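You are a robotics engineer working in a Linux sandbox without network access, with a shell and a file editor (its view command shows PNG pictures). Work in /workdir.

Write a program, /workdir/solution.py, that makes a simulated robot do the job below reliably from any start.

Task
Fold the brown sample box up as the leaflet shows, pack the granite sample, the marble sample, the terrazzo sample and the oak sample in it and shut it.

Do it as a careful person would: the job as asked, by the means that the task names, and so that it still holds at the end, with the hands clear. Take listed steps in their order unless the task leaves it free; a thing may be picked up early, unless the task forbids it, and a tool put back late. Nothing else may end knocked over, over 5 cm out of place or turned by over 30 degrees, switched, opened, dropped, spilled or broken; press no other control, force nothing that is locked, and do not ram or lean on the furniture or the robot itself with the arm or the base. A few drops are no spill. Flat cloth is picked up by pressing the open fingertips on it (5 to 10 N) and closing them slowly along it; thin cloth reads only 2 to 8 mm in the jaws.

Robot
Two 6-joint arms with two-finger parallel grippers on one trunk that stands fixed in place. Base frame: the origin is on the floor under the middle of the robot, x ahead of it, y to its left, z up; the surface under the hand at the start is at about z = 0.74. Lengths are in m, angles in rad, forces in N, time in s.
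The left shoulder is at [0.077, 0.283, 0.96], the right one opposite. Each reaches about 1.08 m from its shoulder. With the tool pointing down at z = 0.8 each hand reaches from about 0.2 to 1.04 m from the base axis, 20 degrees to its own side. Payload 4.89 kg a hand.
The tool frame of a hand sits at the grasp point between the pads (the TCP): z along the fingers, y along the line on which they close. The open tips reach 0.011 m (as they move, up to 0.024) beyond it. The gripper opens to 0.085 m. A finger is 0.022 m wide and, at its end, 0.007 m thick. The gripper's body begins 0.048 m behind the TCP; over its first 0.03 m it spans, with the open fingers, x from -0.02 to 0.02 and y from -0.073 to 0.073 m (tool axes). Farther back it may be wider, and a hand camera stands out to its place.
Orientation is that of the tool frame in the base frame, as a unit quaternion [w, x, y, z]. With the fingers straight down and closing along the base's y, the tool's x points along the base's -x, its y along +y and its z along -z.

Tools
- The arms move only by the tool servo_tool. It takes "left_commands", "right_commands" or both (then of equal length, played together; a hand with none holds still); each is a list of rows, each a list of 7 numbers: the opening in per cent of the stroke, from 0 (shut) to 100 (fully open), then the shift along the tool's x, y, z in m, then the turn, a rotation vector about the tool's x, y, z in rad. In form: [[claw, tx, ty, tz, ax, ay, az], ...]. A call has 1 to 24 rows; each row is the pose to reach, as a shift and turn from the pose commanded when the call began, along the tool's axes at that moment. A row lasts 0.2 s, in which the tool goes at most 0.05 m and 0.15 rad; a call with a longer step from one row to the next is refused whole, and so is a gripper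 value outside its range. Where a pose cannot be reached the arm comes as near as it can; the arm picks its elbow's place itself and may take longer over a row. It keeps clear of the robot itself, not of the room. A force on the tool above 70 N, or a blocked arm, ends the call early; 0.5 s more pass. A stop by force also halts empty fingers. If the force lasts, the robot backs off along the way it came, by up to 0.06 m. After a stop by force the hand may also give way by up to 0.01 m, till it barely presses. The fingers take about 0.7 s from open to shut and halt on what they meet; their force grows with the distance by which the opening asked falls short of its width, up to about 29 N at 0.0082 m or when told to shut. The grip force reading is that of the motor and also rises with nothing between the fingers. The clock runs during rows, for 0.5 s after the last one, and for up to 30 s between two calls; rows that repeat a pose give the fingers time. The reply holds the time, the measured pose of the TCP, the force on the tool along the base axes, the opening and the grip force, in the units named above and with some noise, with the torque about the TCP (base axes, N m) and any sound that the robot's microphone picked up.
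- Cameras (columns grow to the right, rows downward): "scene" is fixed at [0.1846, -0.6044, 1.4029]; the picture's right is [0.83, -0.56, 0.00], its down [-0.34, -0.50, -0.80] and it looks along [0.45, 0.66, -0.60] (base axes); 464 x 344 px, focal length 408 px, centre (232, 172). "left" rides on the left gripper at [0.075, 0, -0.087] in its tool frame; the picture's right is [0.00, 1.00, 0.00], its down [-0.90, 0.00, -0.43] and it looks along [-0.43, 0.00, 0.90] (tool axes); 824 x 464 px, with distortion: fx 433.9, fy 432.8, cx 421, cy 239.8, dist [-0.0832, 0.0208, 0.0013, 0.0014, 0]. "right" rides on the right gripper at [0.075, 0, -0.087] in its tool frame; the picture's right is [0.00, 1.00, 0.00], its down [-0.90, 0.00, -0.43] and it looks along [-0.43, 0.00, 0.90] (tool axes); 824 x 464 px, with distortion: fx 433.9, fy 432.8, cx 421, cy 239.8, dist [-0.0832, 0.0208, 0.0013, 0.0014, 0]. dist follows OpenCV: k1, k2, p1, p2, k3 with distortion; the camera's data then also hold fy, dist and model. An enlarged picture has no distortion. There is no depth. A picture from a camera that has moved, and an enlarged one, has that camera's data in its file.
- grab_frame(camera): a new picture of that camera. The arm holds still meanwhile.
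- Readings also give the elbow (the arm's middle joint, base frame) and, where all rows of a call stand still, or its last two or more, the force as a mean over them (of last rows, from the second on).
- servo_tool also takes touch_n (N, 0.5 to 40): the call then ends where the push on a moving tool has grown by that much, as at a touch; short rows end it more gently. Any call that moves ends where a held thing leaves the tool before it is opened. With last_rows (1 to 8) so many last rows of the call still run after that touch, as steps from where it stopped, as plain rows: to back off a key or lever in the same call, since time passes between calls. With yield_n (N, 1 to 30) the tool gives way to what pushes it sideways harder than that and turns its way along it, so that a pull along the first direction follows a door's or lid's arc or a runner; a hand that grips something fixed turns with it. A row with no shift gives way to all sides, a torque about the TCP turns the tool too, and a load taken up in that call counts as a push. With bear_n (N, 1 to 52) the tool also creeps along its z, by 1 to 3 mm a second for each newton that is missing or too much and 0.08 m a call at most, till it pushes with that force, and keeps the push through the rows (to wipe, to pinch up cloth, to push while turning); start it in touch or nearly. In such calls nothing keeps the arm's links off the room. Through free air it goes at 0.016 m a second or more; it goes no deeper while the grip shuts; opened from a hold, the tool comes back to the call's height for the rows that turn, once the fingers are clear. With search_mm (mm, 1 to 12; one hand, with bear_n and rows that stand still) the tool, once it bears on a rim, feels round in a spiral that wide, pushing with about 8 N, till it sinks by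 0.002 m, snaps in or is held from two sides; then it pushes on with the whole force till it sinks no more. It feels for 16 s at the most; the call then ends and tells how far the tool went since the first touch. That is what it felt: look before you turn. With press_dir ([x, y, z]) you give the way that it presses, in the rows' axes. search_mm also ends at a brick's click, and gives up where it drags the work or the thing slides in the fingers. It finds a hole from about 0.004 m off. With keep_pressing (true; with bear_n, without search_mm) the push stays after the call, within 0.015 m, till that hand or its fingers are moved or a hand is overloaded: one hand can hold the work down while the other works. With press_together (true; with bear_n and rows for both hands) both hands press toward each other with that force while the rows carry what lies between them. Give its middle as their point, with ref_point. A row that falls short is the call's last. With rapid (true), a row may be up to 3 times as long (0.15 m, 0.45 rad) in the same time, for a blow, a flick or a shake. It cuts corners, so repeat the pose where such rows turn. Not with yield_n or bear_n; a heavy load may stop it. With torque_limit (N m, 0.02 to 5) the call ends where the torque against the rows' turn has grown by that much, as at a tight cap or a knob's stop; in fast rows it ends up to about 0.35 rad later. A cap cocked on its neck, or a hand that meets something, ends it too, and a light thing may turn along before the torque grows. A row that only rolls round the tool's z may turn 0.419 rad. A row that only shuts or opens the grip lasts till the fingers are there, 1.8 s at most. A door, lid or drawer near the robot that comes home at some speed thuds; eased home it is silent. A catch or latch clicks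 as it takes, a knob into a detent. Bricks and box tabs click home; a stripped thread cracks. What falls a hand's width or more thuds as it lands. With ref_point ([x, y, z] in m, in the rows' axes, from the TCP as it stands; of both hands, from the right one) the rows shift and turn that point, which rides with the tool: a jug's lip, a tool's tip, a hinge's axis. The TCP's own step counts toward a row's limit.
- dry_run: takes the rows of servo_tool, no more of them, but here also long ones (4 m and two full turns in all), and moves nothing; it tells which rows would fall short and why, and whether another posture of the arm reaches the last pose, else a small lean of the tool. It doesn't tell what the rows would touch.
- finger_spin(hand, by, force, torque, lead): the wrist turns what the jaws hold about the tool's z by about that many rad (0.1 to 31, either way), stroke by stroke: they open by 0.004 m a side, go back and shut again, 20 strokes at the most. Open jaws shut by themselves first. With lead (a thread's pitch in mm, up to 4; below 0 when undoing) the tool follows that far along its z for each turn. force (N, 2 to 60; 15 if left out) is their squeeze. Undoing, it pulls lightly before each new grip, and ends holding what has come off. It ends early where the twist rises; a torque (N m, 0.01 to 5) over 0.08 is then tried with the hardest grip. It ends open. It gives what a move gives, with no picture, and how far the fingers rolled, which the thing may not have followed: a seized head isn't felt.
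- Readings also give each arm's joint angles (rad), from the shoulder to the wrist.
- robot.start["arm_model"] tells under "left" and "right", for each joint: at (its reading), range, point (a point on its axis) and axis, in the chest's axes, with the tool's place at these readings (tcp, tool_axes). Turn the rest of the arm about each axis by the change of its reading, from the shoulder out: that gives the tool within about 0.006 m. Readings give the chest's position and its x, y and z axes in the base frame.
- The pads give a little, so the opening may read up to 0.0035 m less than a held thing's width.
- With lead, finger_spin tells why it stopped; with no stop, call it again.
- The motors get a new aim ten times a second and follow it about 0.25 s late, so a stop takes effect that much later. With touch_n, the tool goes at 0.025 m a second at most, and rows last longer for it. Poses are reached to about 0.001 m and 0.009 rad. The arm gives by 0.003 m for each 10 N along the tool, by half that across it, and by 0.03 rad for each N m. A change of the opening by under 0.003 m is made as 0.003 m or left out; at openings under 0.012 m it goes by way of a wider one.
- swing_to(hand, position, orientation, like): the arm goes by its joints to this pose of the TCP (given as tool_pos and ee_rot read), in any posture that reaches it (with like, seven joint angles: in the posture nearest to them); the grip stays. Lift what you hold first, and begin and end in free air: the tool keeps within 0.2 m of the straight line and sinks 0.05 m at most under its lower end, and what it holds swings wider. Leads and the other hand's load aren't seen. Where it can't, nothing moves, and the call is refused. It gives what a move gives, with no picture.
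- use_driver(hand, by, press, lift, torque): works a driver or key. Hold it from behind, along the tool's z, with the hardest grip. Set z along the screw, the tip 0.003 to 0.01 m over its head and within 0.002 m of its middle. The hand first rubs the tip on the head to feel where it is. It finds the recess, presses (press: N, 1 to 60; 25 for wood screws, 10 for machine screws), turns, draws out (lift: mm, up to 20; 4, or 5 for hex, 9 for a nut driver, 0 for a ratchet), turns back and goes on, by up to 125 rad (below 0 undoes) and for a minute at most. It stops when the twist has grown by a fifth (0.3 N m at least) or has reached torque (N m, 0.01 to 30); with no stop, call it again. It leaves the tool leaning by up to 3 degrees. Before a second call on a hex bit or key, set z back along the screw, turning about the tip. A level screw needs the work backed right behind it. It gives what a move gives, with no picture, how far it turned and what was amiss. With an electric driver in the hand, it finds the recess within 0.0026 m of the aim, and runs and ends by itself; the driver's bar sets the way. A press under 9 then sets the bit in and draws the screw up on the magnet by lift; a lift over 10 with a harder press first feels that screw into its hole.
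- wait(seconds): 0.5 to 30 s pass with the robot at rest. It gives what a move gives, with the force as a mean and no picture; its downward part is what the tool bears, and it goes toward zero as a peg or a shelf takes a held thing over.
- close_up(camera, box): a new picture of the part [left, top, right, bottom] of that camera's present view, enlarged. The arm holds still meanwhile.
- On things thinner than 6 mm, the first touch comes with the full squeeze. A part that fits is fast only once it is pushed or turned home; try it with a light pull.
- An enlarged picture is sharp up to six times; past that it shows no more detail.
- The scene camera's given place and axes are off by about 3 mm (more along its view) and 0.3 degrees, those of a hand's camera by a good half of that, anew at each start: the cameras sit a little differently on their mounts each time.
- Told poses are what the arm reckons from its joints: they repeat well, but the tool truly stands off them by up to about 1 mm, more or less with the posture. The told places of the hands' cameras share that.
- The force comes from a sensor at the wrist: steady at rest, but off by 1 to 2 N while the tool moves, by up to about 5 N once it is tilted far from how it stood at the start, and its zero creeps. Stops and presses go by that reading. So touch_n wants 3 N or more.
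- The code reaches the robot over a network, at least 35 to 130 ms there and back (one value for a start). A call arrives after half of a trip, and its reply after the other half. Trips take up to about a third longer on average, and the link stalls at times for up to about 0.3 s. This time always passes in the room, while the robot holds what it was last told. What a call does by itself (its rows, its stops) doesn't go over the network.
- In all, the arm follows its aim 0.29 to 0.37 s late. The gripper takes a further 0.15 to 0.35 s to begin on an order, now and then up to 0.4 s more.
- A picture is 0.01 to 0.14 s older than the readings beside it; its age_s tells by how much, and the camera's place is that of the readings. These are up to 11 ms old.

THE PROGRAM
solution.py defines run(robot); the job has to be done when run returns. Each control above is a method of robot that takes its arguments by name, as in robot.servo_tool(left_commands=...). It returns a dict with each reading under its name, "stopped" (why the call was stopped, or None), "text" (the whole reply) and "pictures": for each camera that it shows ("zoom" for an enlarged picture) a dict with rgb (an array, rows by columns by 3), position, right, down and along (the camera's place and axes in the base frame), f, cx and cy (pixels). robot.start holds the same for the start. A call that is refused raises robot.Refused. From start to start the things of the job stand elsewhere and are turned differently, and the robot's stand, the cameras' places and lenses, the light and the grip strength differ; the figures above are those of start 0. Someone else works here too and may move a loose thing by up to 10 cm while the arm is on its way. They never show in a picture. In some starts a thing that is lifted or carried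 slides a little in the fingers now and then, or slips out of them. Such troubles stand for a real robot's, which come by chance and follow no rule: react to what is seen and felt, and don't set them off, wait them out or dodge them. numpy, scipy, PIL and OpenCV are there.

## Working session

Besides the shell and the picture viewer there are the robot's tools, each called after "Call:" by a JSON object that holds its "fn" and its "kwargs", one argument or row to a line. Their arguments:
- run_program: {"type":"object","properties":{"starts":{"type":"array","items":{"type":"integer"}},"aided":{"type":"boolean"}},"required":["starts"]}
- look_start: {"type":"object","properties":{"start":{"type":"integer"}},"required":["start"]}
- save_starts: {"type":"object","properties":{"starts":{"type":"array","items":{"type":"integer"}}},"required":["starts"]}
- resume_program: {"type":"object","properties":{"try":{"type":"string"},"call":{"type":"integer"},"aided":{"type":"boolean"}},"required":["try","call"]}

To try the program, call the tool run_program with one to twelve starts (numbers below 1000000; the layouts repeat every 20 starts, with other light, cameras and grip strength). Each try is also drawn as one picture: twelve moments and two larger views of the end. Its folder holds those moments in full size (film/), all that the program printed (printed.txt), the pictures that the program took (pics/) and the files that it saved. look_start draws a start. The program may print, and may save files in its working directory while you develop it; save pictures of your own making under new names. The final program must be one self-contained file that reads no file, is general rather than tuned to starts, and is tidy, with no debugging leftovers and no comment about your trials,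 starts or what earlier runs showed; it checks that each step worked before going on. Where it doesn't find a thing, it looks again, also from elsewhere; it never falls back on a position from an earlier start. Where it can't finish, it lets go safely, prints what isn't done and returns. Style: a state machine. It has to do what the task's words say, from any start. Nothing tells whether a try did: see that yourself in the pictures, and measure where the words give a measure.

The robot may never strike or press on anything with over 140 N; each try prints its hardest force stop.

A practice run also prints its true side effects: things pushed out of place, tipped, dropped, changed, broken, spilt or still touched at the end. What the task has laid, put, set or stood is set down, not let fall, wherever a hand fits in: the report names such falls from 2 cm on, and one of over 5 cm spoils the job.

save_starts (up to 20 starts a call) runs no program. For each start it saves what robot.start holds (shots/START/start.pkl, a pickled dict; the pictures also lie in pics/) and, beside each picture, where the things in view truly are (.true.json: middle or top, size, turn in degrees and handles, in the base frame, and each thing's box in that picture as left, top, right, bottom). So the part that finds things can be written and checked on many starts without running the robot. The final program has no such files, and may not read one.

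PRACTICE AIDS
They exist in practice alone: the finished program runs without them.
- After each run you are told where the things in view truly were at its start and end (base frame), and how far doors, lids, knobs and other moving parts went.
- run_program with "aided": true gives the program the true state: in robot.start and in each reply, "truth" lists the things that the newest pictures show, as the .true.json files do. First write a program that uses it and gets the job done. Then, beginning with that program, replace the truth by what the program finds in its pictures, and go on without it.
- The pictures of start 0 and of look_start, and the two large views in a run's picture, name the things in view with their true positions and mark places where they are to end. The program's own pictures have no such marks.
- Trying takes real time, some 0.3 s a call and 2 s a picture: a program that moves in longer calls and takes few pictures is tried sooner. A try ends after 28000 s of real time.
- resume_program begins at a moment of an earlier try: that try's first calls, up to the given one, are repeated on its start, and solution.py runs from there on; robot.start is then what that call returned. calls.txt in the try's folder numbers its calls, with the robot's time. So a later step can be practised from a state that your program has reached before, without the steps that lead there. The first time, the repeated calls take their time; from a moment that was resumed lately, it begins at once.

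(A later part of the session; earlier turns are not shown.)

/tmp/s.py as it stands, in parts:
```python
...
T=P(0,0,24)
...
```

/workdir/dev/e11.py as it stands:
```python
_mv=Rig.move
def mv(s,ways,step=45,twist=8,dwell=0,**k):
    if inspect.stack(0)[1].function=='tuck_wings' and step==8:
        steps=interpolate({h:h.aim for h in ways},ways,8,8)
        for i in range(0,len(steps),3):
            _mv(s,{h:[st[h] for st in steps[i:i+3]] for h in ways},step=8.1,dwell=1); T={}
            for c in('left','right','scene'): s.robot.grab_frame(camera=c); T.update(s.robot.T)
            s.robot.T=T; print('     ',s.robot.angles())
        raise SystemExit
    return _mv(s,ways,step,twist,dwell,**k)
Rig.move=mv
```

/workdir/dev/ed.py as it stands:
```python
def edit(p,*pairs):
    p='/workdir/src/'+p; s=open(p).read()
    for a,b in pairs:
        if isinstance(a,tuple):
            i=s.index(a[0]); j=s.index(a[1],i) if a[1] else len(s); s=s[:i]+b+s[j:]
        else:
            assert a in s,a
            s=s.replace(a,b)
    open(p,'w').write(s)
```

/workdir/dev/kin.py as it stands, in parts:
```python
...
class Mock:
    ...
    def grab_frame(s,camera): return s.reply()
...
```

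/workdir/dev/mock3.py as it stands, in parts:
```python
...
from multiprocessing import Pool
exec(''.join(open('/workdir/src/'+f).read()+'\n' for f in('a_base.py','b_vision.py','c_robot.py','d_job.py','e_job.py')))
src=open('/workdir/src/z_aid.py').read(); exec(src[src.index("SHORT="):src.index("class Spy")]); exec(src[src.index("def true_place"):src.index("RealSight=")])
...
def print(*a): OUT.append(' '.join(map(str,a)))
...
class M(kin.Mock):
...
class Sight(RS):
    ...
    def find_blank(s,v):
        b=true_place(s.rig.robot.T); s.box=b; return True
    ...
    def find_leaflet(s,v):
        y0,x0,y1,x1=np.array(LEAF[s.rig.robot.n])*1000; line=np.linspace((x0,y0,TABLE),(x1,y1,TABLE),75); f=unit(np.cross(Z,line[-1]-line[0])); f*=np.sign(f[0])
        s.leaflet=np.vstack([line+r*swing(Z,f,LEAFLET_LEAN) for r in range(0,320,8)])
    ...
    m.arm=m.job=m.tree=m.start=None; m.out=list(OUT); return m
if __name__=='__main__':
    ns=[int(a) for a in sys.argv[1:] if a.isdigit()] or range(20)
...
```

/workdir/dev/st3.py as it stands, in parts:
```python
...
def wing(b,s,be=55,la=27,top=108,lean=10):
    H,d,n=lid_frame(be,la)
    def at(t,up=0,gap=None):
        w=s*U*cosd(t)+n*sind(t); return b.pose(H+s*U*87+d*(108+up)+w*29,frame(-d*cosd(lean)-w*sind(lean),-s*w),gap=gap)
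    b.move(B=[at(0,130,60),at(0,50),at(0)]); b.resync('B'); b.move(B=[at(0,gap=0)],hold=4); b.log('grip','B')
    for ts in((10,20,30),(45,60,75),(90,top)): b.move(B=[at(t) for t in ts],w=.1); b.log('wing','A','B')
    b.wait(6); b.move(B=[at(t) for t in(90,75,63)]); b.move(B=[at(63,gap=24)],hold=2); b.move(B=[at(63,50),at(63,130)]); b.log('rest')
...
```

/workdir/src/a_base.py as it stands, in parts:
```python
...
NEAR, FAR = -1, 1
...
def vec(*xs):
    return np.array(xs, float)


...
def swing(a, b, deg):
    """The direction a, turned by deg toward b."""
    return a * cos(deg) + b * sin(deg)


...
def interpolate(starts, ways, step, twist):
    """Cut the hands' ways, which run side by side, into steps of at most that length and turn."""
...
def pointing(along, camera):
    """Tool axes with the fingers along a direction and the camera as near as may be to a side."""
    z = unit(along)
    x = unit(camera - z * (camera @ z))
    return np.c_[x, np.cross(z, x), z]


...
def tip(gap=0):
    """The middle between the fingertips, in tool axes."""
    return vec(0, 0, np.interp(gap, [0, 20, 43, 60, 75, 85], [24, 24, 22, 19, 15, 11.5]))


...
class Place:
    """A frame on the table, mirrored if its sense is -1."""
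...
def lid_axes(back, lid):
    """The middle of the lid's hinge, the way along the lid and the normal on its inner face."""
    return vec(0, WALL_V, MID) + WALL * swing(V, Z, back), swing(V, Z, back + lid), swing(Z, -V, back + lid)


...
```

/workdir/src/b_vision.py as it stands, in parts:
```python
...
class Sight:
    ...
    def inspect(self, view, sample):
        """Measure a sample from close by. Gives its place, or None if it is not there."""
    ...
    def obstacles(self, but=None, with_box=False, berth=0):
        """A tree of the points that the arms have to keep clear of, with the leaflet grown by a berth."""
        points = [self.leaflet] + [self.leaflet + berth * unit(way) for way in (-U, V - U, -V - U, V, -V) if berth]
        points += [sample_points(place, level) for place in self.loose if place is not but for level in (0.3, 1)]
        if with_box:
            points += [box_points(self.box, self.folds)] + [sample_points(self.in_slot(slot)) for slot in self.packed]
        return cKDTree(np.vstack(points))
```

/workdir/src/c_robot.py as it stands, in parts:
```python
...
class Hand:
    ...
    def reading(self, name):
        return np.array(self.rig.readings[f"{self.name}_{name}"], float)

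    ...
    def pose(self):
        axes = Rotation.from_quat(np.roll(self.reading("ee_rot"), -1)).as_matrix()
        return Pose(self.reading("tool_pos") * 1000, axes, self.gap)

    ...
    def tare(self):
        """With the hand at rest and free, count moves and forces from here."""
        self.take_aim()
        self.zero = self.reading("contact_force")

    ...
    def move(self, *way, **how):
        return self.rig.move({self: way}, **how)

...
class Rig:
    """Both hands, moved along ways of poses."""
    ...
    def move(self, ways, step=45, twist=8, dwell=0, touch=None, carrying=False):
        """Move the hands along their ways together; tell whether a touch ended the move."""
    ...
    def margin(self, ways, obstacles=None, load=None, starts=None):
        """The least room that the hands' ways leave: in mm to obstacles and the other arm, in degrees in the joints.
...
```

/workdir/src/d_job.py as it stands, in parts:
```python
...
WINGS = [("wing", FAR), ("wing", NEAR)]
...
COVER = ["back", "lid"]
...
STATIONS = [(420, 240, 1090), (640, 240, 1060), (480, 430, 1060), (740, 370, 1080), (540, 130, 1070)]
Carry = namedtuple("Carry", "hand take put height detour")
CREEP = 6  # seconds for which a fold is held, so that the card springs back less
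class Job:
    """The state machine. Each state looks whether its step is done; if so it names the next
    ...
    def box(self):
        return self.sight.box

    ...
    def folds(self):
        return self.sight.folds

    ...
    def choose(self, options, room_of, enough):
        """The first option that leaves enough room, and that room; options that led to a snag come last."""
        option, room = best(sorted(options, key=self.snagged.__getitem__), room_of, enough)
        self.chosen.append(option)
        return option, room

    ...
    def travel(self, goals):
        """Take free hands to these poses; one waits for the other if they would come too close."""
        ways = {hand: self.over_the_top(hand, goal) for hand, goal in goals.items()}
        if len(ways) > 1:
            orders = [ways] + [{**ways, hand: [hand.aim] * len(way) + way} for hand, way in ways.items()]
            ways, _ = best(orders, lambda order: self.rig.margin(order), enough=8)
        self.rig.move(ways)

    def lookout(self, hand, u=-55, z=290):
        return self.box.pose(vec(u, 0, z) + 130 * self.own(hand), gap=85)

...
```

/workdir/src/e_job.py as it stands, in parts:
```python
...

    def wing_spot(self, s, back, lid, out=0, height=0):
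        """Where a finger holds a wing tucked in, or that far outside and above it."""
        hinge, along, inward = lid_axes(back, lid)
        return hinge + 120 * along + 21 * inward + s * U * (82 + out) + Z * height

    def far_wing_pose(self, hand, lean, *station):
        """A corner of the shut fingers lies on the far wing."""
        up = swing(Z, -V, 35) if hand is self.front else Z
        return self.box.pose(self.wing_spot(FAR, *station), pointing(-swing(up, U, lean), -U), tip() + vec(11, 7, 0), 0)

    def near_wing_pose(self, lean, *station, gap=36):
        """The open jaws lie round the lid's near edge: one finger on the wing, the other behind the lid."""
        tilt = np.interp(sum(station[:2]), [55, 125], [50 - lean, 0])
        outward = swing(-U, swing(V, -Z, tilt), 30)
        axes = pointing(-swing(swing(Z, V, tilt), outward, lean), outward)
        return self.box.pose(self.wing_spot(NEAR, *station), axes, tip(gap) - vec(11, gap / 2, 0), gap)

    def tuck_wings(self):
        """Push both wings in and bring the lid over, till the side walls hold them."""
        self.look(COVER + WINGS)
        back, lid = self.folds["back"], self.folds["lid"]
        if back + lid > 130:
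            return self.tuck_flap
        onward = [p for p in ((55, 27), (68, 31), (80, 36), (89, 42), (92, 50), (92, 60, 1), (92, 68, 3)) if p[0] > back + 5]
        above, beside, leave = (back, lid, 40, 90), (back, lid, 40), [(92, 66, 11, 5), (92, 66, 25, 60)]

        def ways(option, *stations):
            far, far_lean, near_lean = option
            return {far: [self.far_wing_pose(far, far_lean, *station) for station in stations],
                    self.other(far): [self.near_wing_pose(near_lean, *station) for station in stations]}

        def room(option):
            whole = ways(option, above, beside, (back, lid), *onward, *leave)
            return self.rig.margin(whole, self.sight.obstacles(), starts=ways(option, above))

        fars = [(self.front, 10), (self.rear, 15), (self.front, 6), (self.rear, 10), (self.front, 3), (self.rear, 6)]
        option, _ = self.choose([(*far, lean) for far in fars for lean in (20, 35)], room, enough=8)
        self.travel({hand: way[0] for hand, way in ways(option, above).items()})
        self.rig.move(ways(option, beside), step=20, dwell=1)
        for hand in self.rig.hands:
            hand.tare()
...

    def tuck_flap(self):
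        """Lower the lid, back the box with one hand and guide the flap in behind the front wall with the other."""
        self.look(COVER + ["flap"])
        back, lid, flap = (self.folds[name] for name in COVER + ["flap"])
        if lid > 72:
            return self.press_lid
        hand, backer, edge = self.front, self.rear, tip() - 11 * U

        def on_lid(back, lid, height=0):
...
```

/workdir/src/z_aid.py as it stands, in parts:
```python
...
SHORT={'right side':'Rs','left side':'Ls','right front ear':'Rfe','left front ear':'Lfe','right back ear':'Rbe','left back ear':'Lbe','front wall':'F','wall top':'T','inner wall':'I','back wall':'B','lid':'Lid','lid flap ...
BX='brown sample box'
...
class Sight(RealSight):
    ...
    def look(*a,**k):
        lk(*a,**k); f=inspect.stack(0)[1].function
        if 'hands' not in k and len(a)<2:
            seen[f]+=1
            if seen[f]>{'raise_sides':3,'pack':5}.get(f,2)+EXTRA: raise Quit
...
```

```bash
cd /workdir; cat > /tmp/p3.py <<'EOF'
import sys; sys.path.insert(0,'dev')
from ed import edit
edit('e_job.py',(('    def wing_spot(','    def tuck_flap('),'''    def wing_spot(self, s, back, lid, out=0, height=0):
        """Where a finger holds a wing tucked in, or that far outside and above it."""
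        hinge, along, inward = lid_axes(back, lid)
        return hinge + 120 * along + 21 * inward + s * U * (82 + out) + Z * height

    def push_pose(self, s, lean, tilt, *station):
        """A corner of the shut fingers lies on a wing."""
        axes = pointing(-swing(swing(Z, -V, tilt), s * U, lean), -U)
        return self.box.pose(self.wing_spot(s, *station), axes, tip() + vec(11 * s, 7, 0), 0)

    def hook_pose(self, s, lean, last_tilt, *station, gap=36):
        """The open jaws lie round the lid's edge: one finger on a wing, the other behind the lid."""
        tilt = np.interp(sum(station[:2]), [60, 150], [0.55 * lean - 35, last_tilt])
        outward = swing(s * U, swing(V, Z, tilt), 30)
        axes = pointing(-swing(swing(Z, -V, tilt), outward, lean), -s * outward)
        return self.box.pose(self.wing_spot(s, *station), axes, tip(gap) + vec(11 * s, -gap / 2, 0), gap)

    def tuck_ways(self, option, *stations):
        s, hook, push = option
        return {self.rear: [self.hook_pose(s, *hook, *station) for station in stations],
                self.front: [self.push_pose(-s, *push, *station) for station in stations]}

    def tuck_wings(self):
        """Push both wings in and bring the lid over, till the side walls hold them."""
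        self.look(COVER + WINGS)
        back, lid = self.folds["back"], self.folds["lid"]
        if back + lid > 130:
            return self.tuck_flap
        onward = [p for p in ((55, 27), (68, 31), (80, 36), (89, 42), (92, 50), (92, 60, 1), (92, 68, 3)) if p[0] > back + 5]
        above, beside, leave = (back, lid, 40, 90), (back, lid, 40), [(92, 66, 11, 5), (92, 66, 25, 60)]

        def room(option):
            whole = self.tuck_ways(option, above, beside, (back, lid), *onward, *leave)
            return self.rig.margin(whole, self.sight.obstacles(), starts=self.tuck_ways(option, above))

        option, _ = self.choose(TUCKS, room, enough=12)
        self.travel({hand: way[0] for hand, way in self.tuck_ways(option, above).items()})
        self.rig.move(self.tuck_ways(option, beside), step=20, dwell=1)
        for hand in self.rig.hands:
            hand.tare()
        self.rig.move(self.tuck_ways(option, (back, lid)), step=5, dwell=1)
        self.rig.move(self.tuck_ways(option, *onward), step=8, dwell=1)
        self.rig.move(self.tuck_ways(option, *leave), step=10)
        self.folds.update(dict.fromkeys(WINGS, 88), back=90, lid=61)
        return self.tuck_wings

'''))
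EOF
python3 /tmp/p3.py; cat > dev/t1.py <<'EOF'
import sys; sys.argv=sys.argv[:1]
exec(open('/workdir/dev/mock3.py').read().split("if __name__")[0])
Rig.falls_short=lambda s,st: False
OPT=[(NEAR,(l,t),(pl,pt)) for l in(20,35) for t in(0,15) for pl in(10,5) for pt in(35,20,45)]+[(FAR,(l,t),(pl,pt)) for l in(20,14,8) for t in(10,25) for pl in(20,35) for pt in(10,35)]
def one(n):
    m=M(n); job=Job(m); m.job=job; job.rig.job=job; S=job.sight; S.find_blank(0); S.find_leaflet(0); S.box=Place(S.box.x+8,S.box.y,S.box.heading,S.box.sense)
    job.rig.move({h:[job.lookout(h)] for h in job.rig.hands}); back,lid=39,23
    st=[(back,lid,40,90),(back,lid,40),(back,lid),(55,27),(68,31),(80,36),(89,42),(92,50),(92,60,1),(92,68,3),(92,66,11,5),(92,66,25,60)]; ob=S.obstacles()
    return [job.rig.margin(job.tuck_ways(o,*st),ob,starts=job.tuck_ways(o,st[0])) for o in OPT]
with Pool(2) as p: R=np.clip(np.array(p.map(one,range(20),1)).T,-99,99)
builtins.print(' '*26+''.join('%4d'%n for n in range(20)))
for o,r in zip(OPT,R): builtins.print('%-26s'%str(o).replace(' ','')+''.join('%4d'%x if x>-9 else '   .' for x in r))
builtins.print(' '*26+''.join('%4d'%x for x in R.max(0)))
EOF
export OMP_NUM_THREADS=1 OPENBLAS_NUM_THREADS=1; time python3 dev/t1.py
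```

```text
                             0   1   2   3   4   5   6   7   8   9  10  11  12  13  14  15  16  17  18  19
(-1,(20,0),(10,35))         -6  14   .  16   6   .   .   .  34   .   2  11   .   7  18   .   3  31   8  31
(-1,(20,0),(10,20))         -6  14   .  16   6   .   6   .  34   .   .  11   .   7  18   .   3   3   .  31
(-1,(20,0),(10,45))         -6  14  18  16   6   .   .   .  33   .   2  11   .   7  18  -4   3  31   8  31
(-1,(20,0),(5,35))          -6  14  12  16   6   .   .  -2  34   .   2  11   .   7  18  -2   3  31   8  31
(-1,(20,0),(5,20))          -6  14   .  16   6   .  21  13  34   .   2  11   .   7  18   .   3  16   5  31
(-1,(20,0),(5,45))          -6  14  23  16   6   .   .   .  33   .   2  11   .   7  18  17   3  31   8  31
(-1,(20,15),(10,35))        -6  14   .  16   6   .   .   .  35   .   2   .   .   7  18   .   3  31   8  31
(-1,(20,15),(10,20))        -6  14   .  16   6   .   .   .  35   .   .  -5   .   7  18   .   3   3   .  31
(-1,(20,15),(10,45))        -6  14  18  16   6   .   .   .  33   .   2   .   .   7  18  -4   3  31   8  31
(-1,(20,15),(5,35))         -6  14  12  16   6   .   .   .  35   .   2   4   .   7  18  -2   3  31   8  31
(-1,(20,15),(5,20))         -6  14   .  16   6   .  -7  13  35   .   2  11   .   7  18   .   3  16   5  31
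(-1,(20,15),(5,45))         -6  14  23  16   6   .   .   .  33   .   2  -6   .   7  18  17   3  31   8  31
(-1,(35,0),(10,35))          .   3   .   6   5   .   .   .  24   .  -7  11   .   0   8   .  -2  21   3  22
(-1,(35,0),(10,20))          .   3   .   6   5   .   .   .  24   .   .  11   .   0   8   .  -2   3   .  22
(-1,(35,0),(10,45))          .   3  13   6   5   .   .   .  24   .  -7  11   .   0   8  -4  -2  21   3  22
(-1,(35,0),(5,35))           .   3  12   6   5   .   .  -5  24   .  -7  11   .   0   8  -2  -2  21   3  22
(-1,(35,0),(5,20))           .   3   .   6   5   .  -1   4  24   .  -7  11   .   0   8   .  -2  16   3  22
(-1,(35,0),(5,45))           .   3  13   6   5   .   .   .  24   .  -7  11   .   0   8  11  -2  21   3  22
(-1,(35,15),(10,35))         .   3   .   6   5   .   .   .  25   .  -7   .   .   0   8   .  -2  21   3  22
(-1,(35,15),(10,20))         .   3   .   6   5   .   .   .  25   .   .   .   .   0   8   .  -2   3   .  22
(-1,(35,15),(10,45))         .   3  13   6   5   .   .   .  25   .  -7   .   .   0   8  -4  -2  21   3  22
(-1,(35,15),(5,35))          .   3  12   6   5   .   .   .  25   .  -7  -2   .   0   8  -2  -2  21   3  22
(-1,(35,15),(5,20))          .   3   .   6   5   .   .   .  25   .  -7   5   .   0   8   .  -2  16   3  22
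(-1,(35,15),(5,45))          .   3  13   6   5   .   .   .  25   .  -7  -8   .   0   8  11  -2  21   3  22
(1,(20,10),(20,10))         28   .   .   .  14  37  10  19   .  29   .  27  41   8   .   6  19   .  32   .
(1,(20,10),(20,35))         17  18  24  25  10  37  12  19   .  20  26  26  39  -6  25   6   9   .  25   .
(1,(20,10),(35,10))         21   .   .   .   5  35  -1  17   .  22   .  17  31   6   .   6  13   .  24   .
(1,(20,10),(35,35))         13   .  24  -2   0  32   0  14   .  14  23  15  29  -4  -4   6   4   .  18   .
(1,(20,25),(20,10))         28   .   .   .  14  10   2   .   .  29   .  12  37   8   .   .  19   .   5   .
(1,(20,25),(20,35))         17  18   8  25  10  10   2   .   .  20  26  12  37  -6  25   .   9   .   5   .
(1,(20,25),(35,10))         21   .   .   .   5  10  -1   .   .  22   .  12  31   6   .   .  13   .   5   .
(1,(20,25),(35,35))         13   .   8  -2   0  10   0   .   .  14  23  12  29  -4  -4   .   4   .   5   .
(1,(14,10),(20,10))         28   .   .   .  14  39  10  18   .  29  -8  27  37   8   .  15  19   .  32   .
(1,(14,10),(20,35))         17  18  32  25  10  39  12  18   .  20  26  26  37  -6  25  15   9  15  25   .
(1,(14,10),(35,10))         22   .   .   .   5  35  -1  17   .  22   .  17  31   6   .  15  13   .  24   .
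(1,(14,10),(35,35))         13  -7  31   6   0  32   0  14   .  14  24  15  29  -4   3  15   4  13  18   .
(1,(14,25),(20,10))         28   .   .   .  14  13   .   .   .  29  -8  11  37   8   .   .  19   .  11   .
(1,(14,25),(20,35))         17  18  19  25  10  13   .   .   .  20  26  11  37  -6  25   .   9   .  11   .
(1,(14,25),(35,10))         22   .   .   .   5  13   .   .   .  22   .  11  31   6   .   .  13   .  11   .
(1,(14,25),(35,35))         13  -7  19   5   0  13   .   .   .  14  24  11  29  -4   3   .   4   .  11   .
(1,(8,10),(20,10))          28   .  -8   .  14  41  10  17   .  29   0  27  34   8   .  22  19   .  32   8
(1,(8,10),(20,35))          17  18  33  25  10  40  12  17   6  20  26  26  34  -6  25  22   9  26  25   4
(1,(8,10),(35,10))          22   .   .   .   5  35  -1  17   .  22   .  17  31   6   .  22  13   .  24   .
(1,(8,10),(35,35))          13  -1  31  12   0  32   0  14   .  14  24  15  29  -4  10  22   4  25  18   5
(1,(8,25),(20,10))          28   .  -8   .  14  16   .   .   .  29   0  11  34   8   .   .  19   .  16   .
(1,(8,25),(20,35))          17  18  27  25  10  16   .   .   6  20  26  11  34  -6  25   .   9  12  16   .
(1,(8,25),(35,10))          22   .   .   .   5  16   .   .   .  22   .  11  31   6   .   .  13   .  16   .
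(1,(8,25),(35,35))          13  -1  27  12   0  16   .   .   .  14  24  11  29  -4  10   .   4  12  16   .
                            28  18  33  25  14  41  21  19  35  29  26  27  41   8  25  22  19  31  32  31
real	1m9.241s
user	2m15.418s
sys	0m0.287s
```

```bash
cd /workdir; cat > /tmp/p4.py <<'EOF'
import sys; sys.path.insert(0,'dev')
from ed import edit
edit('d_job.py',('Carry = namedtuple(','''# Ways to tuck the wings: the wing that the rear hand takes, and how the rear and the front hand lean.
TUCKS = [(NEAR, (20, 0), (10, 35)), (FAR, (20, 10), (20, 35)), (FAR, (20, 10), (20, 10)), (NEAR, (20, 0), (5, 45)),
         (FAR, (14, 10), (20, 35)), (NEAR, (20, 0), (5, 20)), (FAR, (8, 10), (20, 35))]
Carry = namedtuple('''))
edit('e_job.py',('''enough=12)
        self.travel({hand: way[0] for hand, way in self.tuck_ways''','''enough=12)
        self.snagged[option] += 1  # should the lid spring open again, another way comes first
        self.travel({hand: way[0] for hand, way in self.tuck_ways'''))
EOF
python3 /tmp/p4.py; grep -h "wiF" runs/038_*/log.txt | awk '{ $1="";$2="";print}' | grep -v 'ba=[34]' | cut -c1-140; python3 dev/build.py dev resume=tuck_wings run=039_start155 extra=dev/e11.py; sed -i 's/        raise SystemExit/        return/' dev/e11.py;  python3 dev/build.py dev resume=tuck_wings run=039_start155 extra=dev/e11.py stop=tuck_flap
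```

```text
(no output)
```

Call:
{"fn": "resume_program", "kwargs": {
  "try": "039_start155",
  "call": 401,
  "aided": true
}}

```text
start 155: the program crashed; ended at 810 s after 63 calls; force stops 0; side effects: none; picture: runs/044_start155/film.png
truly, at the start (base frame, m): brown sample box middle [0.665, 0.019, 0.741], turned 5.0 degrees; granite sample middle [0.643, 0.416, 0.75], turned 177.0 degrees; brown sample box inside top [0.665, 0.021, 0.743], turned 5.0 degrees; marble sample middle [0.775, 0.371, 0.75], turned 29.0 degrees; terrazzo sample middle [0.836, -0.179, 0.75], turned -43.0 degrees; oak sample middle [0.754, -0.315, 0.75], turned -129.0 degrees; brown sample box lid middle [0.645, 0.235, 0.741], turned to 0.0 degrees (shut 90.0, open 0.0); brown sample box left lid wing middle [0.539, 0.229, 0.741], turned to 0.0 degrees (shut 90.0, open 0.0); brown sample box lid flap middle [0.636, 0.337, 0.741], turned to 0.0 degrees (shut 90.0, open 0.0); brown sample box back wall middle [0.655, 0.13, 0.741], turned to -0.0 degrees (shut 90.0, open 0.0); brown sample box right lid wing middle [0.75, 0.248, 0.741], turned to 0.0 degrees (shut 90.0, open 0.0); brown sample box left back ear middle [0.539, 0.119, 0.741], turned to 0.0 degrees (shut 90.0, open 0.0); brown sample box inner wall middle [0.68, -0.147, 0.741], turned to -0.0 degrees (shut 90.0, open 0.0); brown sample box right back ear middle [0.77, 0.14, 0.741], turned to 0.0 degrees (shut 90.0, open 0.0); brown sample box wall top middle [0.678, -0.119, 0.741], turned to -0.0 degrees (shut 90.0, open 0.0); brown sample box left front ear middle [0.56, -0.103, 0.741], turned to -0.0 degrees (shut 90.0, open 0.0)
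truly, at the end (base frame, m): brown sample box middle [0.667, 0.018, 0.741], turned 7.0 degrees; brown sample box left lid wing middle [0.58, 0.007, 0.791], turned to 87.7 degrees (shut 90.0, open 0.0); brown sample box left side middle [0.576, 0.008, 0.766], turned to 89.6 degrees (shut 90.0, open 0.0); brown sample box right lid wing middle [0.755, 0.028, 0.791], turned to 87.6 degrees (shut 90.0, open 0.0); brown sample box right front ear middle [0.739, -0.057, 0.766], turned to 89.6 degrees (shut 90.0, open 0.0); brown sample box right side middle [0.758, 0.029, 0.766], turned to 89.5 degrees (shut 90.0, open 0.0); brown sample box lid middle [0.667, 0.025, 0.809], turned to 76.7 degrees (shut 90.0, open 0.0); brown sample box lid flap middle [0.677, -0.067, 0.812], turned to 61.3 degrees (shut 90.0, open 0.0); brown sample box wall top middle [0.677, -0.065, 0.79], turned to 92.9 degrees (shut 90.0, open 0.0); brown sample box left back ear middle [0.594, 0.094, 0.766], turned to 89.8 degrees (shut 90.0, open 0.0); brown sample box inner wall middle [0.677, -0.061, 0.766], turned to 86.2 degrees (shut 90.0, open 0.0); brown sample box front wall middle [0.678, -0.068, 0.766], turned to 89.4 degrees (shut 90.0, open 0.0); brown sample box back wall middle [0.657, 0.104, 0.766], turned to 90.3 degrees (shut 90.0, open 0.0); leaflet middle [1.045, -0.111, 0.873], turned -60.0 degrees
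truly, parts that move: brown sample box lid turns from 90 (shut) to 0 (open) degrees: 0 at the start, 0 to 76.7 on the way, 76.7 at the end; brown sample box left lid wing turns from 90 (shut) to 0 (open) degrees: 0 at the start, 0 to 107 on the way, 87.7 at the end; brown sample box lid flap turns from 90 (shut) to 0 (open) degrees: 0 at the start, 0 to 61.4 on the way, 61.3 at the end; brown sample box back wall turns from 90 (shut) to 0 (open) degrees: -0 at the start, -0 to 90.5 on the way, 90.3 at the end; brown sample box right lid wing turns from 90 (shut) to 0 (open) degrees: 0 at the start, 0 to 102.8 on the way, 87.6 at the end; brown sample box left back ear turns from 90 (shut) to 0 (open) degrees: 0 at the start, 0 to 90.1 on the way, 89.8 at the end; brown sample box inner wall turns from 90 (shut) to 0 (open) degrees: -0 at the start, -0 to 86.2 on the way, 86.2 at the end; brown sample box right back ear turns from 90 (shut) to 0 (open) degrees: 0 at the start, 0 to 89.2 on the way, 89.2 at the end
Traceback (most recent call last):
  File "solution.py", line 1751, in run
    try: job.run()
         ~~~~~~~^^
  File "solution.py", line 900, in run
    state = state()
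  File "solution.py", line 1557, in tuck_wings
    self.rig.move(self.tuck_ways(option, *leave), step=10)
    ~~~~~~~~~~~~~^^^^^^^^^^^^^^^^^^^^^^^^^^^^^^^^^^^^^^^^^
  File "solution.py", line 1769, in mv
    return _mv(s,ways,step,twist,dwell,**k)
  File "solution.py", line 810, in move
    return self.move(rest, step, twist, 0, touch)
           ~~~~~~~~~^^^^^^^^^^^^^^^^^^^^^^^^^^^^^
TypeError: mv() takes from 2 to 5 positional arguments but 6 were given
```

```bash
cd /workdir; cat runs/044_start155/log.txt | grep -v '^     ' | sed 's/Rs=90 Ls=90 //; s/[RL][fb]e=[0-9]* //g; s/[FTI]=[0-9]* //g' | cut -c1-330; tail -5 runs/044_start155/log.txt;  grep -h "wiF" runs/038_*/log.txt | head -5; wc -l solution.py
```

```text
5 t773 mv<travel B=38 Lid=23 Fl=61 Rw=62 Lw=62 |0 0
  see001 look q[98 95] box(670 13 4.2) e[ 0.4 -1.9 -0.1] ba=36(-2) li=26(+3) wiF=63(+0) wiN=62(+0)
12 t780 mv<travel B(-122 181 224)F(-0 0 0)g35.9 B=38 Lid=23 Fl=61 Rw=62 Lw=62 |-0 2
13 t782 mv<tuck_wings A(133 160 141)F(0 -1 -1) B(-121 182 133)F(0 -0 1)g35.9 B=38 Lid=23 Fl=61 Rw=62 Lw=62 |-0 2
14 t785 mv<tuck_wings A(95 160 141)F(3 1 0) B(-82 181 133)F(-5 1 1)g36.9 B=38 Lid=22 Fl=61 Rw=100 Lw=102 |-0 2
15 t786 mv<tuck_wings A(95 140 147)F(2 1 -0) B(-82 161 140)F(-4 1 1)g36.9 B=41 Lid=27 Fl=61 Rw=100 Lw=102 |-0 2
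19 t788 mv<tuck_wings A(94 120 153)F(2 0 -1) B(-82 141 147)F(-3 1 -1)g36.4 B=49 Lid=26 Fl=61 Rw=101 Lw=102 |-0 2
23 t790 mv<tuck_wings A(94 99 158)F(2 1 -1) B(-83 121 152)F(-4 1 -1)g36.4 B=58 Lid=24 Fl=61 Rw=101 Lw=102 |-0 2
27 t792 mv<tuck_wings A(93 77 157)F(2 1 -0) B(-82 99 152)F(-4 1 -1)g36.4 B=64 Lid=27 Fl=61 Rw=101 Lw=102 |-0 2
31 t794 mv<tuck_wings A(93 54 154)F(2 1 -1) B(-83 77 150)F(-3 2 0)g36.4 B=71 Lid=29 Fl=61 Rw=101 Lw=101 |1 2
35 t796 mv<tuck_wings A(94 33 148)F(3 0 -1) B(-82 57 144)F(-4 2 0)g37.2 B=77 Lid=31 Fl=61 Rw=100 Lw=102 |1 2
39 t798 mv<tuck_wings A(94 13 139)F(2 -0 0) B(-82 37 137)F(-3 3 2)g38.0 B=84 Lid=32 Fl=61 Rw=100 Lw=102 |1 2
43 t800 mv<tuck_wings A(94 -6 126)F(2 -1 -2) B(-82 19 125)F(-3 3 3)g36.9 Lid=37 Fl=61 Rw=101 Lw=104 |-0 2
47 t802 mv<tuck_wings A(94 -19 111)F(3 -1 -1) B(-82 6 114)F(-5 3 4)g37.7 Lid=46 Fl=61 Rw=103 Lw=105 |0 1
51 t805 mv<tuck_wings A(94 -30 94)F(3 -1 -3) B(-82 -5 100)F(-3 1 9)g38.5 Lid=56 Fl=61 Lw=107 |1 2
55 t806 mv<tuck_wings A(95 -37 75)F(4 -0 -4) B(-83 -12 86)F(-3 1 17)g38.7 B=90 Lid=66 Fl=61 Lw=107 |1 3
59 t809 mv<tuck_wings A(97 -39 65)F(6 1 1) B(-85 -16 74)F(-6 -1 14)g39.3 B=90 Lid=76 Fl=61 Lw=88 |3 7 tilt3
63 t810 mv<tuck_wings A(105 -38 82)F(-1 0 -0) B(-94 -14 82)F(0 1 -1)g35.6 B=90 Lid=77 Fl=61 Rw=88 Lw=88 |-2 5 !['stopped in row 3 (left hand): the held thing left the tool; the commanded pose is now the measured one']
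55 t806 mv<tuck_wings A(95 -37 75)F(4 -0 -4) B(-83 -12 86)F(-3 1 17)g38.7 Rs=90 Ls=90 Rfe=90 Lbe=90 F=89 T=93 I=86 B=90 Lid=66 Fl=61 Lw=107 |1 3
      Rs=90 Ls=90 Rfe=90 Lbe=90 F=89 T=93 I=86 B=90 Lid=66 Fl=61 Lw=107
59 t809 mv<tuck_wings A(97 -39 65)F(6 1 1) B(-85 -16 74)F(-6 -1 14)g39.3 Rs=90 Ls=90 Rfe=90 Lbe=90 F=89 T=93 I=86 B=90 Lid=76 Fl=61 Lw=88 |3 7 tilt3
      Rs=90 Ls=90 Rfe=90 Lbe=90 F=89 T=93 I=86 B=90 Lid=76 Fl=61 Rw=102 Lw=88
63 t810 mv<tuck_wings A(105 -38 82)F(-1 0 -0) B(-94 -14 82)F(0 1 -1)g35.6 Rs=90 Ls=90 Lbe=90 F=89 T=93 I=86 B=90 Lid=77 Fl=61 Rw=88 Lw=88 |-2 5 !['stopped in row 3 (left hand): the held thing left the tool; the commanded pose is now the measured one']
  see023 look q[97 95] box(508 69 8.6) e[0.5 0.  0.2] ba=43(-1) li=25(+2) wiF=-0(-0) wiN=-0(-0)
  see026 look q[97 95] box(509 69 8.6) e[-0.2  0.5  0.1] ba=40(-1) li=25(+2) wiF=64(+1) wiN=63(+1)
  see023 look q[96 94] box(644 69 -6.6) e[0.2 0.2 0.1] ba=43(-1) li=24(+2) wiF=-0(-0) wiN=-1(-1)
  see026 look q[97 94] box(644 69 -6.5) e[0.1 0.3 0.3] ba=41(-2) li=26(+3) wiF=63(+1) wiN=63(+0)
  see023 look q[97 96] box(540 -80 17.6) e[ 0.  -1.4 -0.1] ba=44(-1) li=24(+1) wiF=-0(-0) wiN=-1(-1)
1770 solution.py
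```

View /workdir/runs/044_start155/film.png

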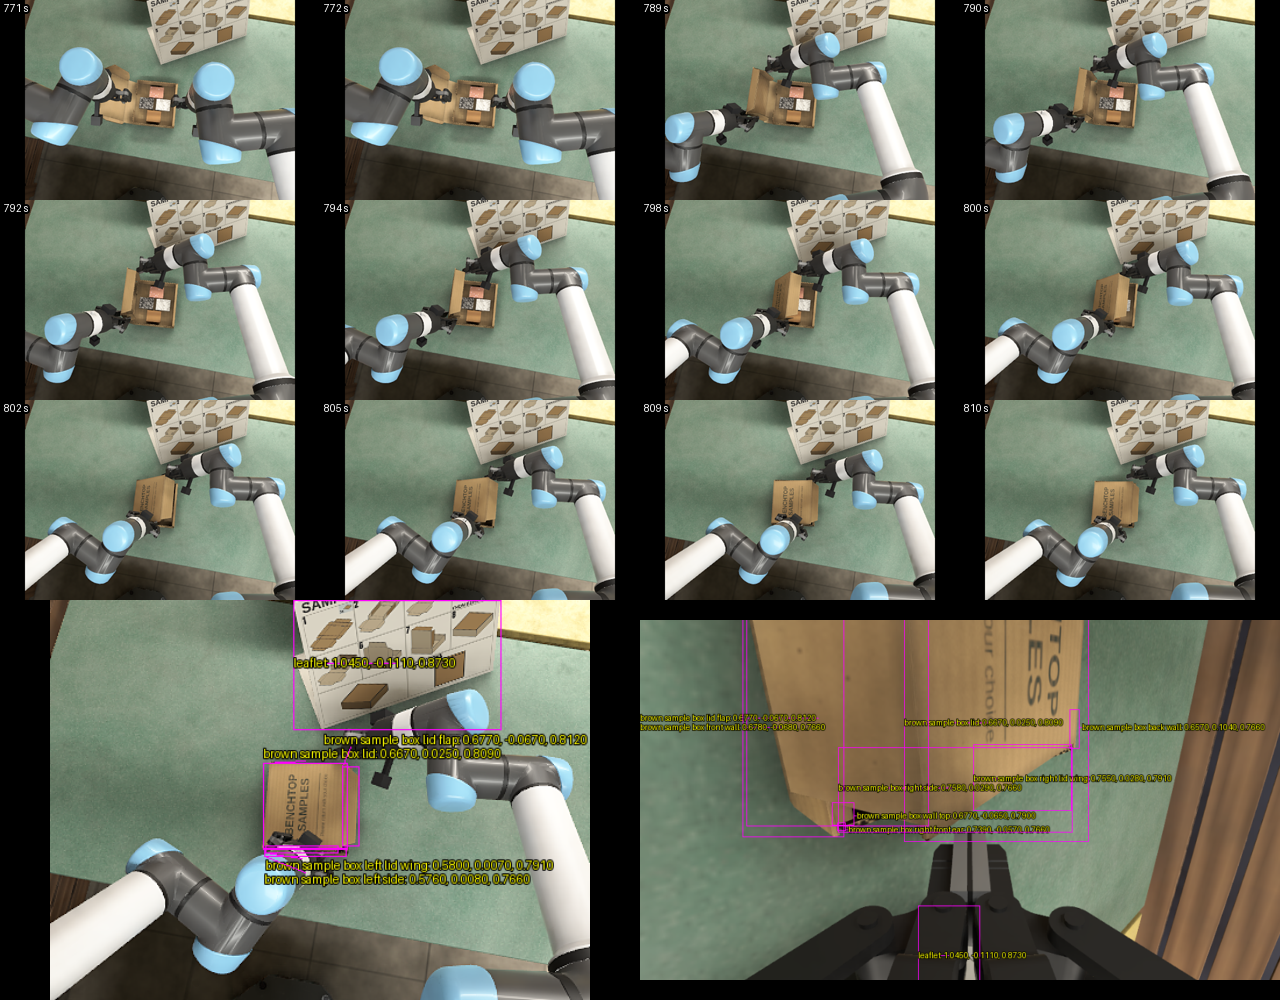

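```bash
cd /workdir; for r in runs/038_start120 runs/038_start125 runs/038_start122; do echo $r; grep -h "tuck_wings\|tuck_flap\|press_lid" $r/log.txt | grep -v "travel\|look" | sed 's/[RL]s=[0-9]* //g; s/[RL][fb]e=[0-9]* //g; s/ [FTI]=[0-9]*//g' | cut -c1-170 | head -24; done; grep -h "see.* tuck_wings" runs/038_*/log.txt | cut -c1-140 | tail -8
```

```text
runs/038_start120
406 t826 tuck_wings A(129 154 143)F(0 1 0) B(-129 152 146)F(-1 0 1) B=39 Lid=23 Fl=62 Rw=62 Lw=62 |0 -1
407 t828 tuck_wings A(95 154 144)F(4 1 -0) B(-95 152 146)F(-3 -1 -0) B=38 Lid=23 Fl=62 Rw=99 Lw=96 |0 -1
408 t834 tuck_wings A(95 -14 121)F(3 1 -0) B(-94 -15 121)F(-2 1 -0) Lid=36 Fl=62 Rw=98 Lw=97 |0 -1
409 t836 tuck_wings A(94 -39 72)F(2 1 0) B(-94 -42 72)F(-2 1 0) Lid=60 Fl=62 Rw=98 Lw=97 |0 -1
410 t839 tuck_wings A(119 -39 132)F(0 0 -1) B(-118 -42 132)F(0 -0 -1) Lid=59 Fl=62 Rw=87 Lw=87 |0 -1
421 t855 approach<tuck_flap A(-1 -159 181)F(-1 0 -0) B(0 64 80)F(1 0 0) B=90 Lid=59 Fl=62 Rw=87 Lw=87 |0 -0
422 t857 tuck_flap A(-1 -159 181)F(-1 0 -0) B(0 55 65)F(-2 2 5) B=90 Lid=68 Fl=62 Rw=88 Lw=88 |0 -0
423 t859 tuck_flap A(-1 -159 181)F(-0 0 -0) B(0 118 77)F(0 -0 0) B=90 Lid=69 Fl=62 Rw=88 Lw=88 |0 -0
424 t861 approach<tuck_flap A(-1 -159 181)F(-0 -0 -0) B(-1 114 35)F(0 -0 0) B=90 Lid=69 Fl=62 Rw=88 Lw=88 |0 -0
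425 t863 tuck_flap A(-1 -159 181)F(-1 -0 -0) B(0 98 35)F(-0 3 -0) B=90 Lid=68 Fl=62 Rw=88 Lw=88 |-0 -1
426 t864 tuck_flap A(-1 -110 125)F(-0 -1 -0) B(1 97 36)F(-0 1 -0) B=90 Lid=68 Fl=62 Rw=88 Lw=88 |-0 -1
427 t866 approach<tuck_flap A(-0 -95 107)F(-0 -1 -0) B(1 97 36)F(-0 1 0) B=90 Lid=68 Fl=62 |-0 -1
428 t871 tuck_flap A(-0 -85 53)F(-1 -4 4) B(1 98 35)F(-0 6 -0) B=88 Lid=84 Fl=100 |-0 -1
429 t874 tuck_flap A(-0 -123 111)F(-0 1 -1) B(1 97 36)F(0 2 0) B=88 Lid=84 Fl=93 |-0 -2
430 t876 tuck_flap A(-0 -123 111)F(-0 1 -1) B(0 117 95)F(-0 0 -1) B=88 Lid=84 Fl=93 |-0 -2
440 t896 press_lid A(0 -46 57)F(1 0 1) Lid=92 Fl=88 Rw=88 Lw=88 |-0 -0
441 t903 press_lid A(0 -46 57)F(0 0 0) Lid=92 Fl=87 Rw=88 Lw=88 |-0 -0
442 t904 press_lid A(0 -46 77)F(-0 0 -1) Lid=92 Fl=87 Rw=88 Lw=88 |-0 -0
runs/038_start125
414 t799 tuck_wings A(-129 153 144)F(-1 1 -1) B(129 153 145)F(0 -0 2) B=40 Lid=23 Fl=62 Rw=62 Lw=62 |-1 0
415 t802 tuck_wings A(-95 153 145)F(-3 -1 1) B(95 153 146)F(3 -0 -1) B=39 Lid=22 Fl=62 Rw=97 Lw=99 |-1 0
416 t807 tuck_wings A(-94 -16 122)F(-2 0 -1) B(95 -16 123)F(2 1 -0) Lid=36 Fl=62 Rw=96 Lw=98 |-1 0
417 t810 tuck_wings A(-95 -41 73)F(-2 1 -1) B(94 -42 73)F(2 0 0) Lid=60 Fl=62 Rw=96 Lw=97 |-1 0
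418 t812 tuck_wings A(-120 -42 133)F(1 -0 -1) B(119 -41 133)F(-0 0 -1) Lid=59 Fl=62 Rw=87 Lw=88 |-1 0
429 t829 approach<tuck_flap A(0 -160 177)F(0 -0 1) B(-0 62 80)F(-1 1 -1) B=90 Lid=59 Fl=62 Rw=87 Lw=88 |-1 0
430 t831 tuck_flap A(0 -160 177)F(0 -1 1) B(0 56 65)F(-1 2 4) B=90 Lid=67 Fl=62 Rw=88 Lw=88 |-1 0
431 t832 tuck_flap A(0 -160 177)F(0 -0 1) B(-0 118 77)F(0 -1 -0) B=90 Lid=67 Fl=62 Rw=88 Lw=88 |-1 0
432 t835 approach<tuck_flap A(0 -161 177)F(0 -1 1) B(0 115 35)F(0 -1 -0) B=90 Lid=67 Fl=62 Rw=88 Lw=88 |-1 0
433 t837 tuck_flap A(0 -160 177)F(0 -1 1) B(-1 97 35)F(-0 2 0) B=90 Lid=67 Fl=62 Rw=88 Lw=88 |-0 -1
434 t838 tuck_flap A(0 -110 122)F(1 -0 2) B(-0 97 35)F(-0 0 0) B=90 Lid=66 Fl=62 Rw=88 Lw=88 |-1 -2
435 t839 approach<tuck_flap A(-0 -95 104)F(-0 -1 1) B(-0 97 35)F(-0 0 -0) B=90 Lid=66 Fl=62 |-1 -2
436 t844 tuck_flap A(0 -85 54)F(-1 -3 4) B(-0 98 35)F(-0 3 -0) B=90 Lid=78 Fl=103 |-1 -2
437 t847 tuck_flap A(-0 -123 112)F(1 0 -1) B(-0 97 35)F(-0 2 -0) B=90 Lid=78 Fl=95 |-1 -2
438 t849 tuck_flap A(-0 -123 112)F(1 0 -1) B(-0 117 95)F(-0 0 -1) B=90 Lid=78 Fl=95 |-1 -2
448 t868 press_lid A(0 -46 57)F(-0 1 2) Lid=93 Fl=87 Rw=88 Lw=88 |-1 -0
449 t875 press_lid A(0 -46 57)F(0 1 1) Lid=93 Fl=87 Rw=88 Lw=88 |-1 -0
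450 t876 press_lid A(-0 -46 77)F(1 1 -1) Lid=93 Fl=87 Rw=88 Lw=88 |-1 -0
runs/038_start122
416 t797 tuck_wings A(130 152 145)F(1 0 0) B(-129 152 146)F(-1 1 2) B=40 Lid=23 Fl=62 Rw=62 Lw=62 |0 -1
417 t800 tuck_wings A(95 153 144)F(3 0 -1) B(-94 152 145)F(-4 -0 1) B=38 Lid=23 Fl=62 Rw=99 Lw=98 |0 -1
418 t805 tuck_wings A(95 -13 121)F(2 1 -1) B(-94 -16 121)F(-2 1 -0) Lid=36 Fl=62 Rw=96 Lw=98 |0 -1
419 t808 tuck_wings A(95 -41 72)F(3 -2 2) B(-93 -42 72)F(-2 0 -1) Lid=66 Fl=62 Rw=94 Lw=96 |0 -1
420 t810 tuck_wings A(120 -39 131)F(-0 0 -1) B(-118 -42 132)F(-0 -0 -0) Lw=62 |0 -1
429 t826 tuck_wings A(130 145 147)F(-0 0 -0) B(-129 142 148)F(-0 -1 0) B=40 Lid=27 Fl=62 Rw=62 Lw=62 |-0 -1
430 t828 tuck_wings A(95 144 147)F(4 0 -0) B(-94 142 147)F(-4 -0 -1) B=39 Lid=27 Fl=62 Rw=97 Lw=99 |-0 -1
431 t834 tuck_wings A(95 -19 115)F(3 1 0) B(-94 -21 116)F(-2 1 -0) Lid=44 Fl=62 Rw=96 Lw=98 |-0 -1
432 t836 tuck_wings A(96 -40 71)F(2 0 0) B(-94 -41 72)F(-3 1 1) Lid=62 Fl=62 Rw=95 Lw=98 |-0 -1
433 t839 tuck_wings A(120 -40 131)F(0 0 -1) B(-118 -42 132)F(0 0 -1) Lid=61 Fl=62 Rw=87 Lw=87 |-0 -1
444 t855 approach<tuck_flap A(1 -160 179)F(-0 0 0) B(1 62 78)F(2 -0 -1) B=90 Lid=61 Fl=62 Rw=87 Lw=87 |-0 -1
445 t857 tuck_flap A(1 -160 180)F(-0 -0 -0) B(-0 56 64)F(-1 2 5) B=90 Lid=69 Fl=62 Rw=88 Lw=88 |-0 -1
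446 t859 tuck_flap A(1 -160 179)F(-0 0 0) B(-0 119 77)F(-0 -0 -0) B=90 Lid=69 Fl=62 Rw=88 Lw=88 |-0 -1
447 t861 approach<tuck_flap A(2 -160 179)F(0 0 -0) B(-0 115 35)F(-0 0 0) B=90 Lid=69 Fl=62 Rw=88 Lw=88 |-0 -1
448 t863 tuck_flap A(2 -160 179)F(0 -0 -0) B(1 97 35)F(0 2 -1) B=90 Lid=69 Fl=62 Rw=88 Lw=88 |-0 -1
449 t864 tuck_flap A(0 -111 123)F(0 -0 0) B(0 97 35)F(-0 1 -1) B=90 Lid=69 Fl=62 Rw=88 Lw=88 |0 -2
450 t866 approach<tuck_flap A(1 -95 106)F(0 -0 -0) B(0 97 35)F(-0 1 -0) B=90 Lid=68 Fl=62 |0 -2
451 t871 tuck_flap A(0 -86 53)F(-1 -5 5) B(0 98 35)F(-1 5 -0) B=89 Lid=83 Fl=99 |0 -2
452 t873 tuck_flap A(-0 -124 111)F(0 1 -1) B(1 97 35)F(-0 2 -1) B=89 Lid=83 Fl=94 |0 -3
453 t875 tuck_flap A(-0 -124 111)F(0 1 -0) B(0 117 95)F(-0 -1 -1) B=89 Lid=83 Fl=94 |0 -3
463 t894 press_lid A(0 -46 58)F(0 1 2) Lid=92 Fl=88 Rw=88 Lw=88 |-0 -1
464 t900 press_lid A(0 -46 57)F(1 1 1) Lid=92 Fl=88 Rw=88 Lw=88 |-0 -1
465 t902 press_lid A(0 -46 77)F(0 0 -1) Lid=92 Fl=88 Rw=88 Lw=88 |-0 -1
```

```bash
cd /workdir; cat > /tmp/p5.py <<'EOF'
import sys; sys.path.insert(0,'dev')
from ed import edit
edit('e_job.py',('def hook_pose(self, s, lean, last_tilt, *station, gap=36)','def hook_pose(self, s, lean, *station, gap=40)'),('[0.55 * lean - 35, last_tilt]','[0.55 * lean - 35, 10]'),
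('s, hook, push = option','s, lean, *push = option'),('self.hook_pose(s, *hook, *station)','self.hook_pose(s, lean, *station)'),
('(92, 50), (92, 60, 1), (92, 68, 3))','(91, 50), (91, 63, 1.5))'),('[(92, 66, 11, 5), (92, 66, 25, 60)]','[(91, 61, 11, 5), (91, 61, 25, 60)]'))
edit('d_job.py',(('TUCKS = [','Carry = '),'''TUCKS = [(NEAR, 20, 10, 35), (FAR, 20, 20, 35), (FAR, 20, 20, 10), (NEAR, 20, 5, 45), (FAR, 14, 20, 35), (NEAR, 20, 5, 20),
         (FAR, 8, 20, 35)]
'''))
EOF
python3 /tmp/p5.py; cat > dev/e11.py <<'EOF'
_mv=Rig.move
def mv(s,ways,step=45,twist=8,dwell=0,*a,**k):
    if inspect.stack(0)[1].function=='tuck_wings' and step==8:
        steps=interpolate({h:h.aim for h in ways},ways,8,8); j=s.robot.job
        t0={h:h.reading('wrist_torque') for h in ways}
        cuts=[0]+list(range(len(steps)-10,len(steps)+1,1))
        for i,e in zip(cuts,cuts[1:]):
            _mv(s,{h:[st[h] for st in steps[i:e]] for h in ways},step=8.1,dwell=1); T={}
            tq=' '.join('%s tq%s'%(n,np.int32((h.reading('wrist_torque')-t0[h])@j.box.axes*1000)) for n,h in(('A',j.front),('B',j.rear)))
            for c in('left','right','scene'): s.robot.grab_frame(camera=c); T.update(s.robot.T)
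            s.robot.T=T; print('     ',' '.join('%s=%.1f'%(k,T[BX+' '+n]['now']) for n,k in SHORT.items() if BX+' '+n in T and k not in'FTI'),tq)
        return
    return _mv(s,ways,step,twist,dwell,*a,**k)
Rig.move=mv
EOF
python3 dev/build.py dev resume=tuck_wings run=039_start155 extra=dev/e11.py stop=tuck_flap
```

```text
(no output)
```

Call:
{"fn": "resume_program", "kwargs": {
  "try": "039_start155",
  "call": 401,
  "aided": true
}}

```text
start 155: the program ran to its end; ended at 813 s after 64 calls; force stops 0; side effects: none; picture: runs/045_start155/film.png
truly, at the start (base frame, m): brown sample box middle [0.665, 0.019, 0.741], turned 5.0 degrees; granite sample middle [0.643, 0.416, 0.75], turned 177.0 degrees; brown sample box inside top [0.665, 0.021, 0.743], turned 5.0 degrees; marble sample middle [0.775, 0.371, 0.75], turned 29.0 degrees; terrazzo sample middle [0.836, -0.179, 0.75], turned -43.0 degrees; oak sample middle [0.754, -0.315, 0.75], turned -129.0 degrees; brown sample box lid middle [0.645, 0.235, 0.741], turned to 0.0 degrees (shut 90.0, open 0.0); brown sample box left lid wing middle [0.539, 0.229, 0.741], turned to 0.0 degrees (shut 90.0, open 0.0); brown sample box lid flap middle [0.636, 0.337, 0.741], turned to 0.0 degrees (shut 90.0, open 0.0); brown sample box back wall middle [0.655, 0.13, 0.741], turned to -0.0 degrees (shut 90.0, open 0.0); brown sample box right lid wing middle [0.75, 0.248, 0.741], turned to 0.0 degrees (shut 90.0, open 0.0); brown sample box left back ear middle [0.539, 0.119, 0.741], turned to 0.0 degrees (shut 90.0, open 0.0); brown sample box inner wall middle [0.68, -0.147, 0.741], turned to -0.0 degrees (shut 90.0, open 0.0); brown sample box right back ear middle [0.77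, 0.14, 0.741], turned to 0.0 degrees (shut 90.0, open 0.0); brown sample box wall top middle [0.678, -0.119, 0.741], turned to -0.0 degrees (shut 90.0, open 0.0); brown sample box left front ear middle [0.56, -0.103, 0.741], turned to -0.0 degrees (shut 90.0, open 0.0)
truly, at the end (base frame, m): brown sample box middle [0.67, 0.016, 0.741], turned 6.0 degrees; oak sample middle [0.618, 0.011, 0.753], turned 6.0 degrees; brown sample box lid flap middle [0.677, -0.056, 0.859], turned to 61.4 degrees (shut 90.0, open 0.0); brown sample box lid middle [0.668, 0.031, 0.83], turned to 61.4 degrees (shut 90.0, open 0.0); brown sample box left lid wing middle [0.582, 0.011, 0.815], turned to 87.5 degrees (shut 90.0, open 0.0); brown sample box wall top middle [0.678, -0.067, 0.79], turned to 92.9 degrees (shut 90.0, open 0.0); brown sample box left back ear middle [0.597, 0.093, 0.766], turned to 89.6 degrees (shut 90.0, open 0.0); brown sample box left front ear middle [0.616, -0.073, 0.766], turned to 89.6 degrees (shut 90.0, open 0.0); brown sample box back wall middle [0.661, 0.102, 0.766], turned to 89.6 degrees (shut 90.0, open 0.0); brown sample box front wall middle [0.678, -0.07, 0.766], turned to 89.4 degrees (shut 90.0, open 0.0); brown sample box inner wall middle [0.677, -0.063, 0.766], turned to 86.2 degrees (shut 90.0, open 0.0); brown sample box right lid wing middle [0.757, 0.028, 0.815], turned to 87.4 degrees (shut 90.0, open 0.0); brown sample box left side middle [0.578, 0.007, 0.766], turned to 89.6 degrees (shut 90.0, open 0.0)
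truly, parts that move: brown sample box lid turns from 90 (shut) to 0 (open) degrees: 0 at the start, 0 to 63.8 on the way, 61.4 at the end; brown sample box left lid wing turns from 90 (shut) to 0 (open) degrees: 0 at the start, 0 to 102.9 on the way, 87.5 at the end; brown sample box lid flap turns from 90 (shut) to 0 (open) degrees: 0 at the start, 0 to 61.4 on the way, 61.4 at the end; brown sample box back wall turns from 90 (shut) to 0 (open) degrees: -0 at the start, -0 to 89.6 on the way, 89.6 at the end; brown sample box right lid wing turns from 90 (shut) to 0 (open) degrees: 0 at the start, 0 to 100.4 on the way, 87.4 at the end; brown sample box left back ear turns from 90 (shut) to 0 (open) degrees: 0 at the start, 0 to 90.1 on the way, 89.6 at the end; brown sample box inner wall turns from 90 (shut) to 0 (open) degrees: -0 at the start, -0 to 86.2 on the way, 86.2 at the end; brown sample box right back ear turns from 90 (shut) to 0 (open) degrees: 0 at the start, 0 to 89.3 on the way, 89.3 at the end
snags 0 end t 812.2 Ls=90 Lfe=90 Lbe=90 F=89 T=93 I=86 B=90 Lid=61 Fl=61 Rw=87 Lw=88
```

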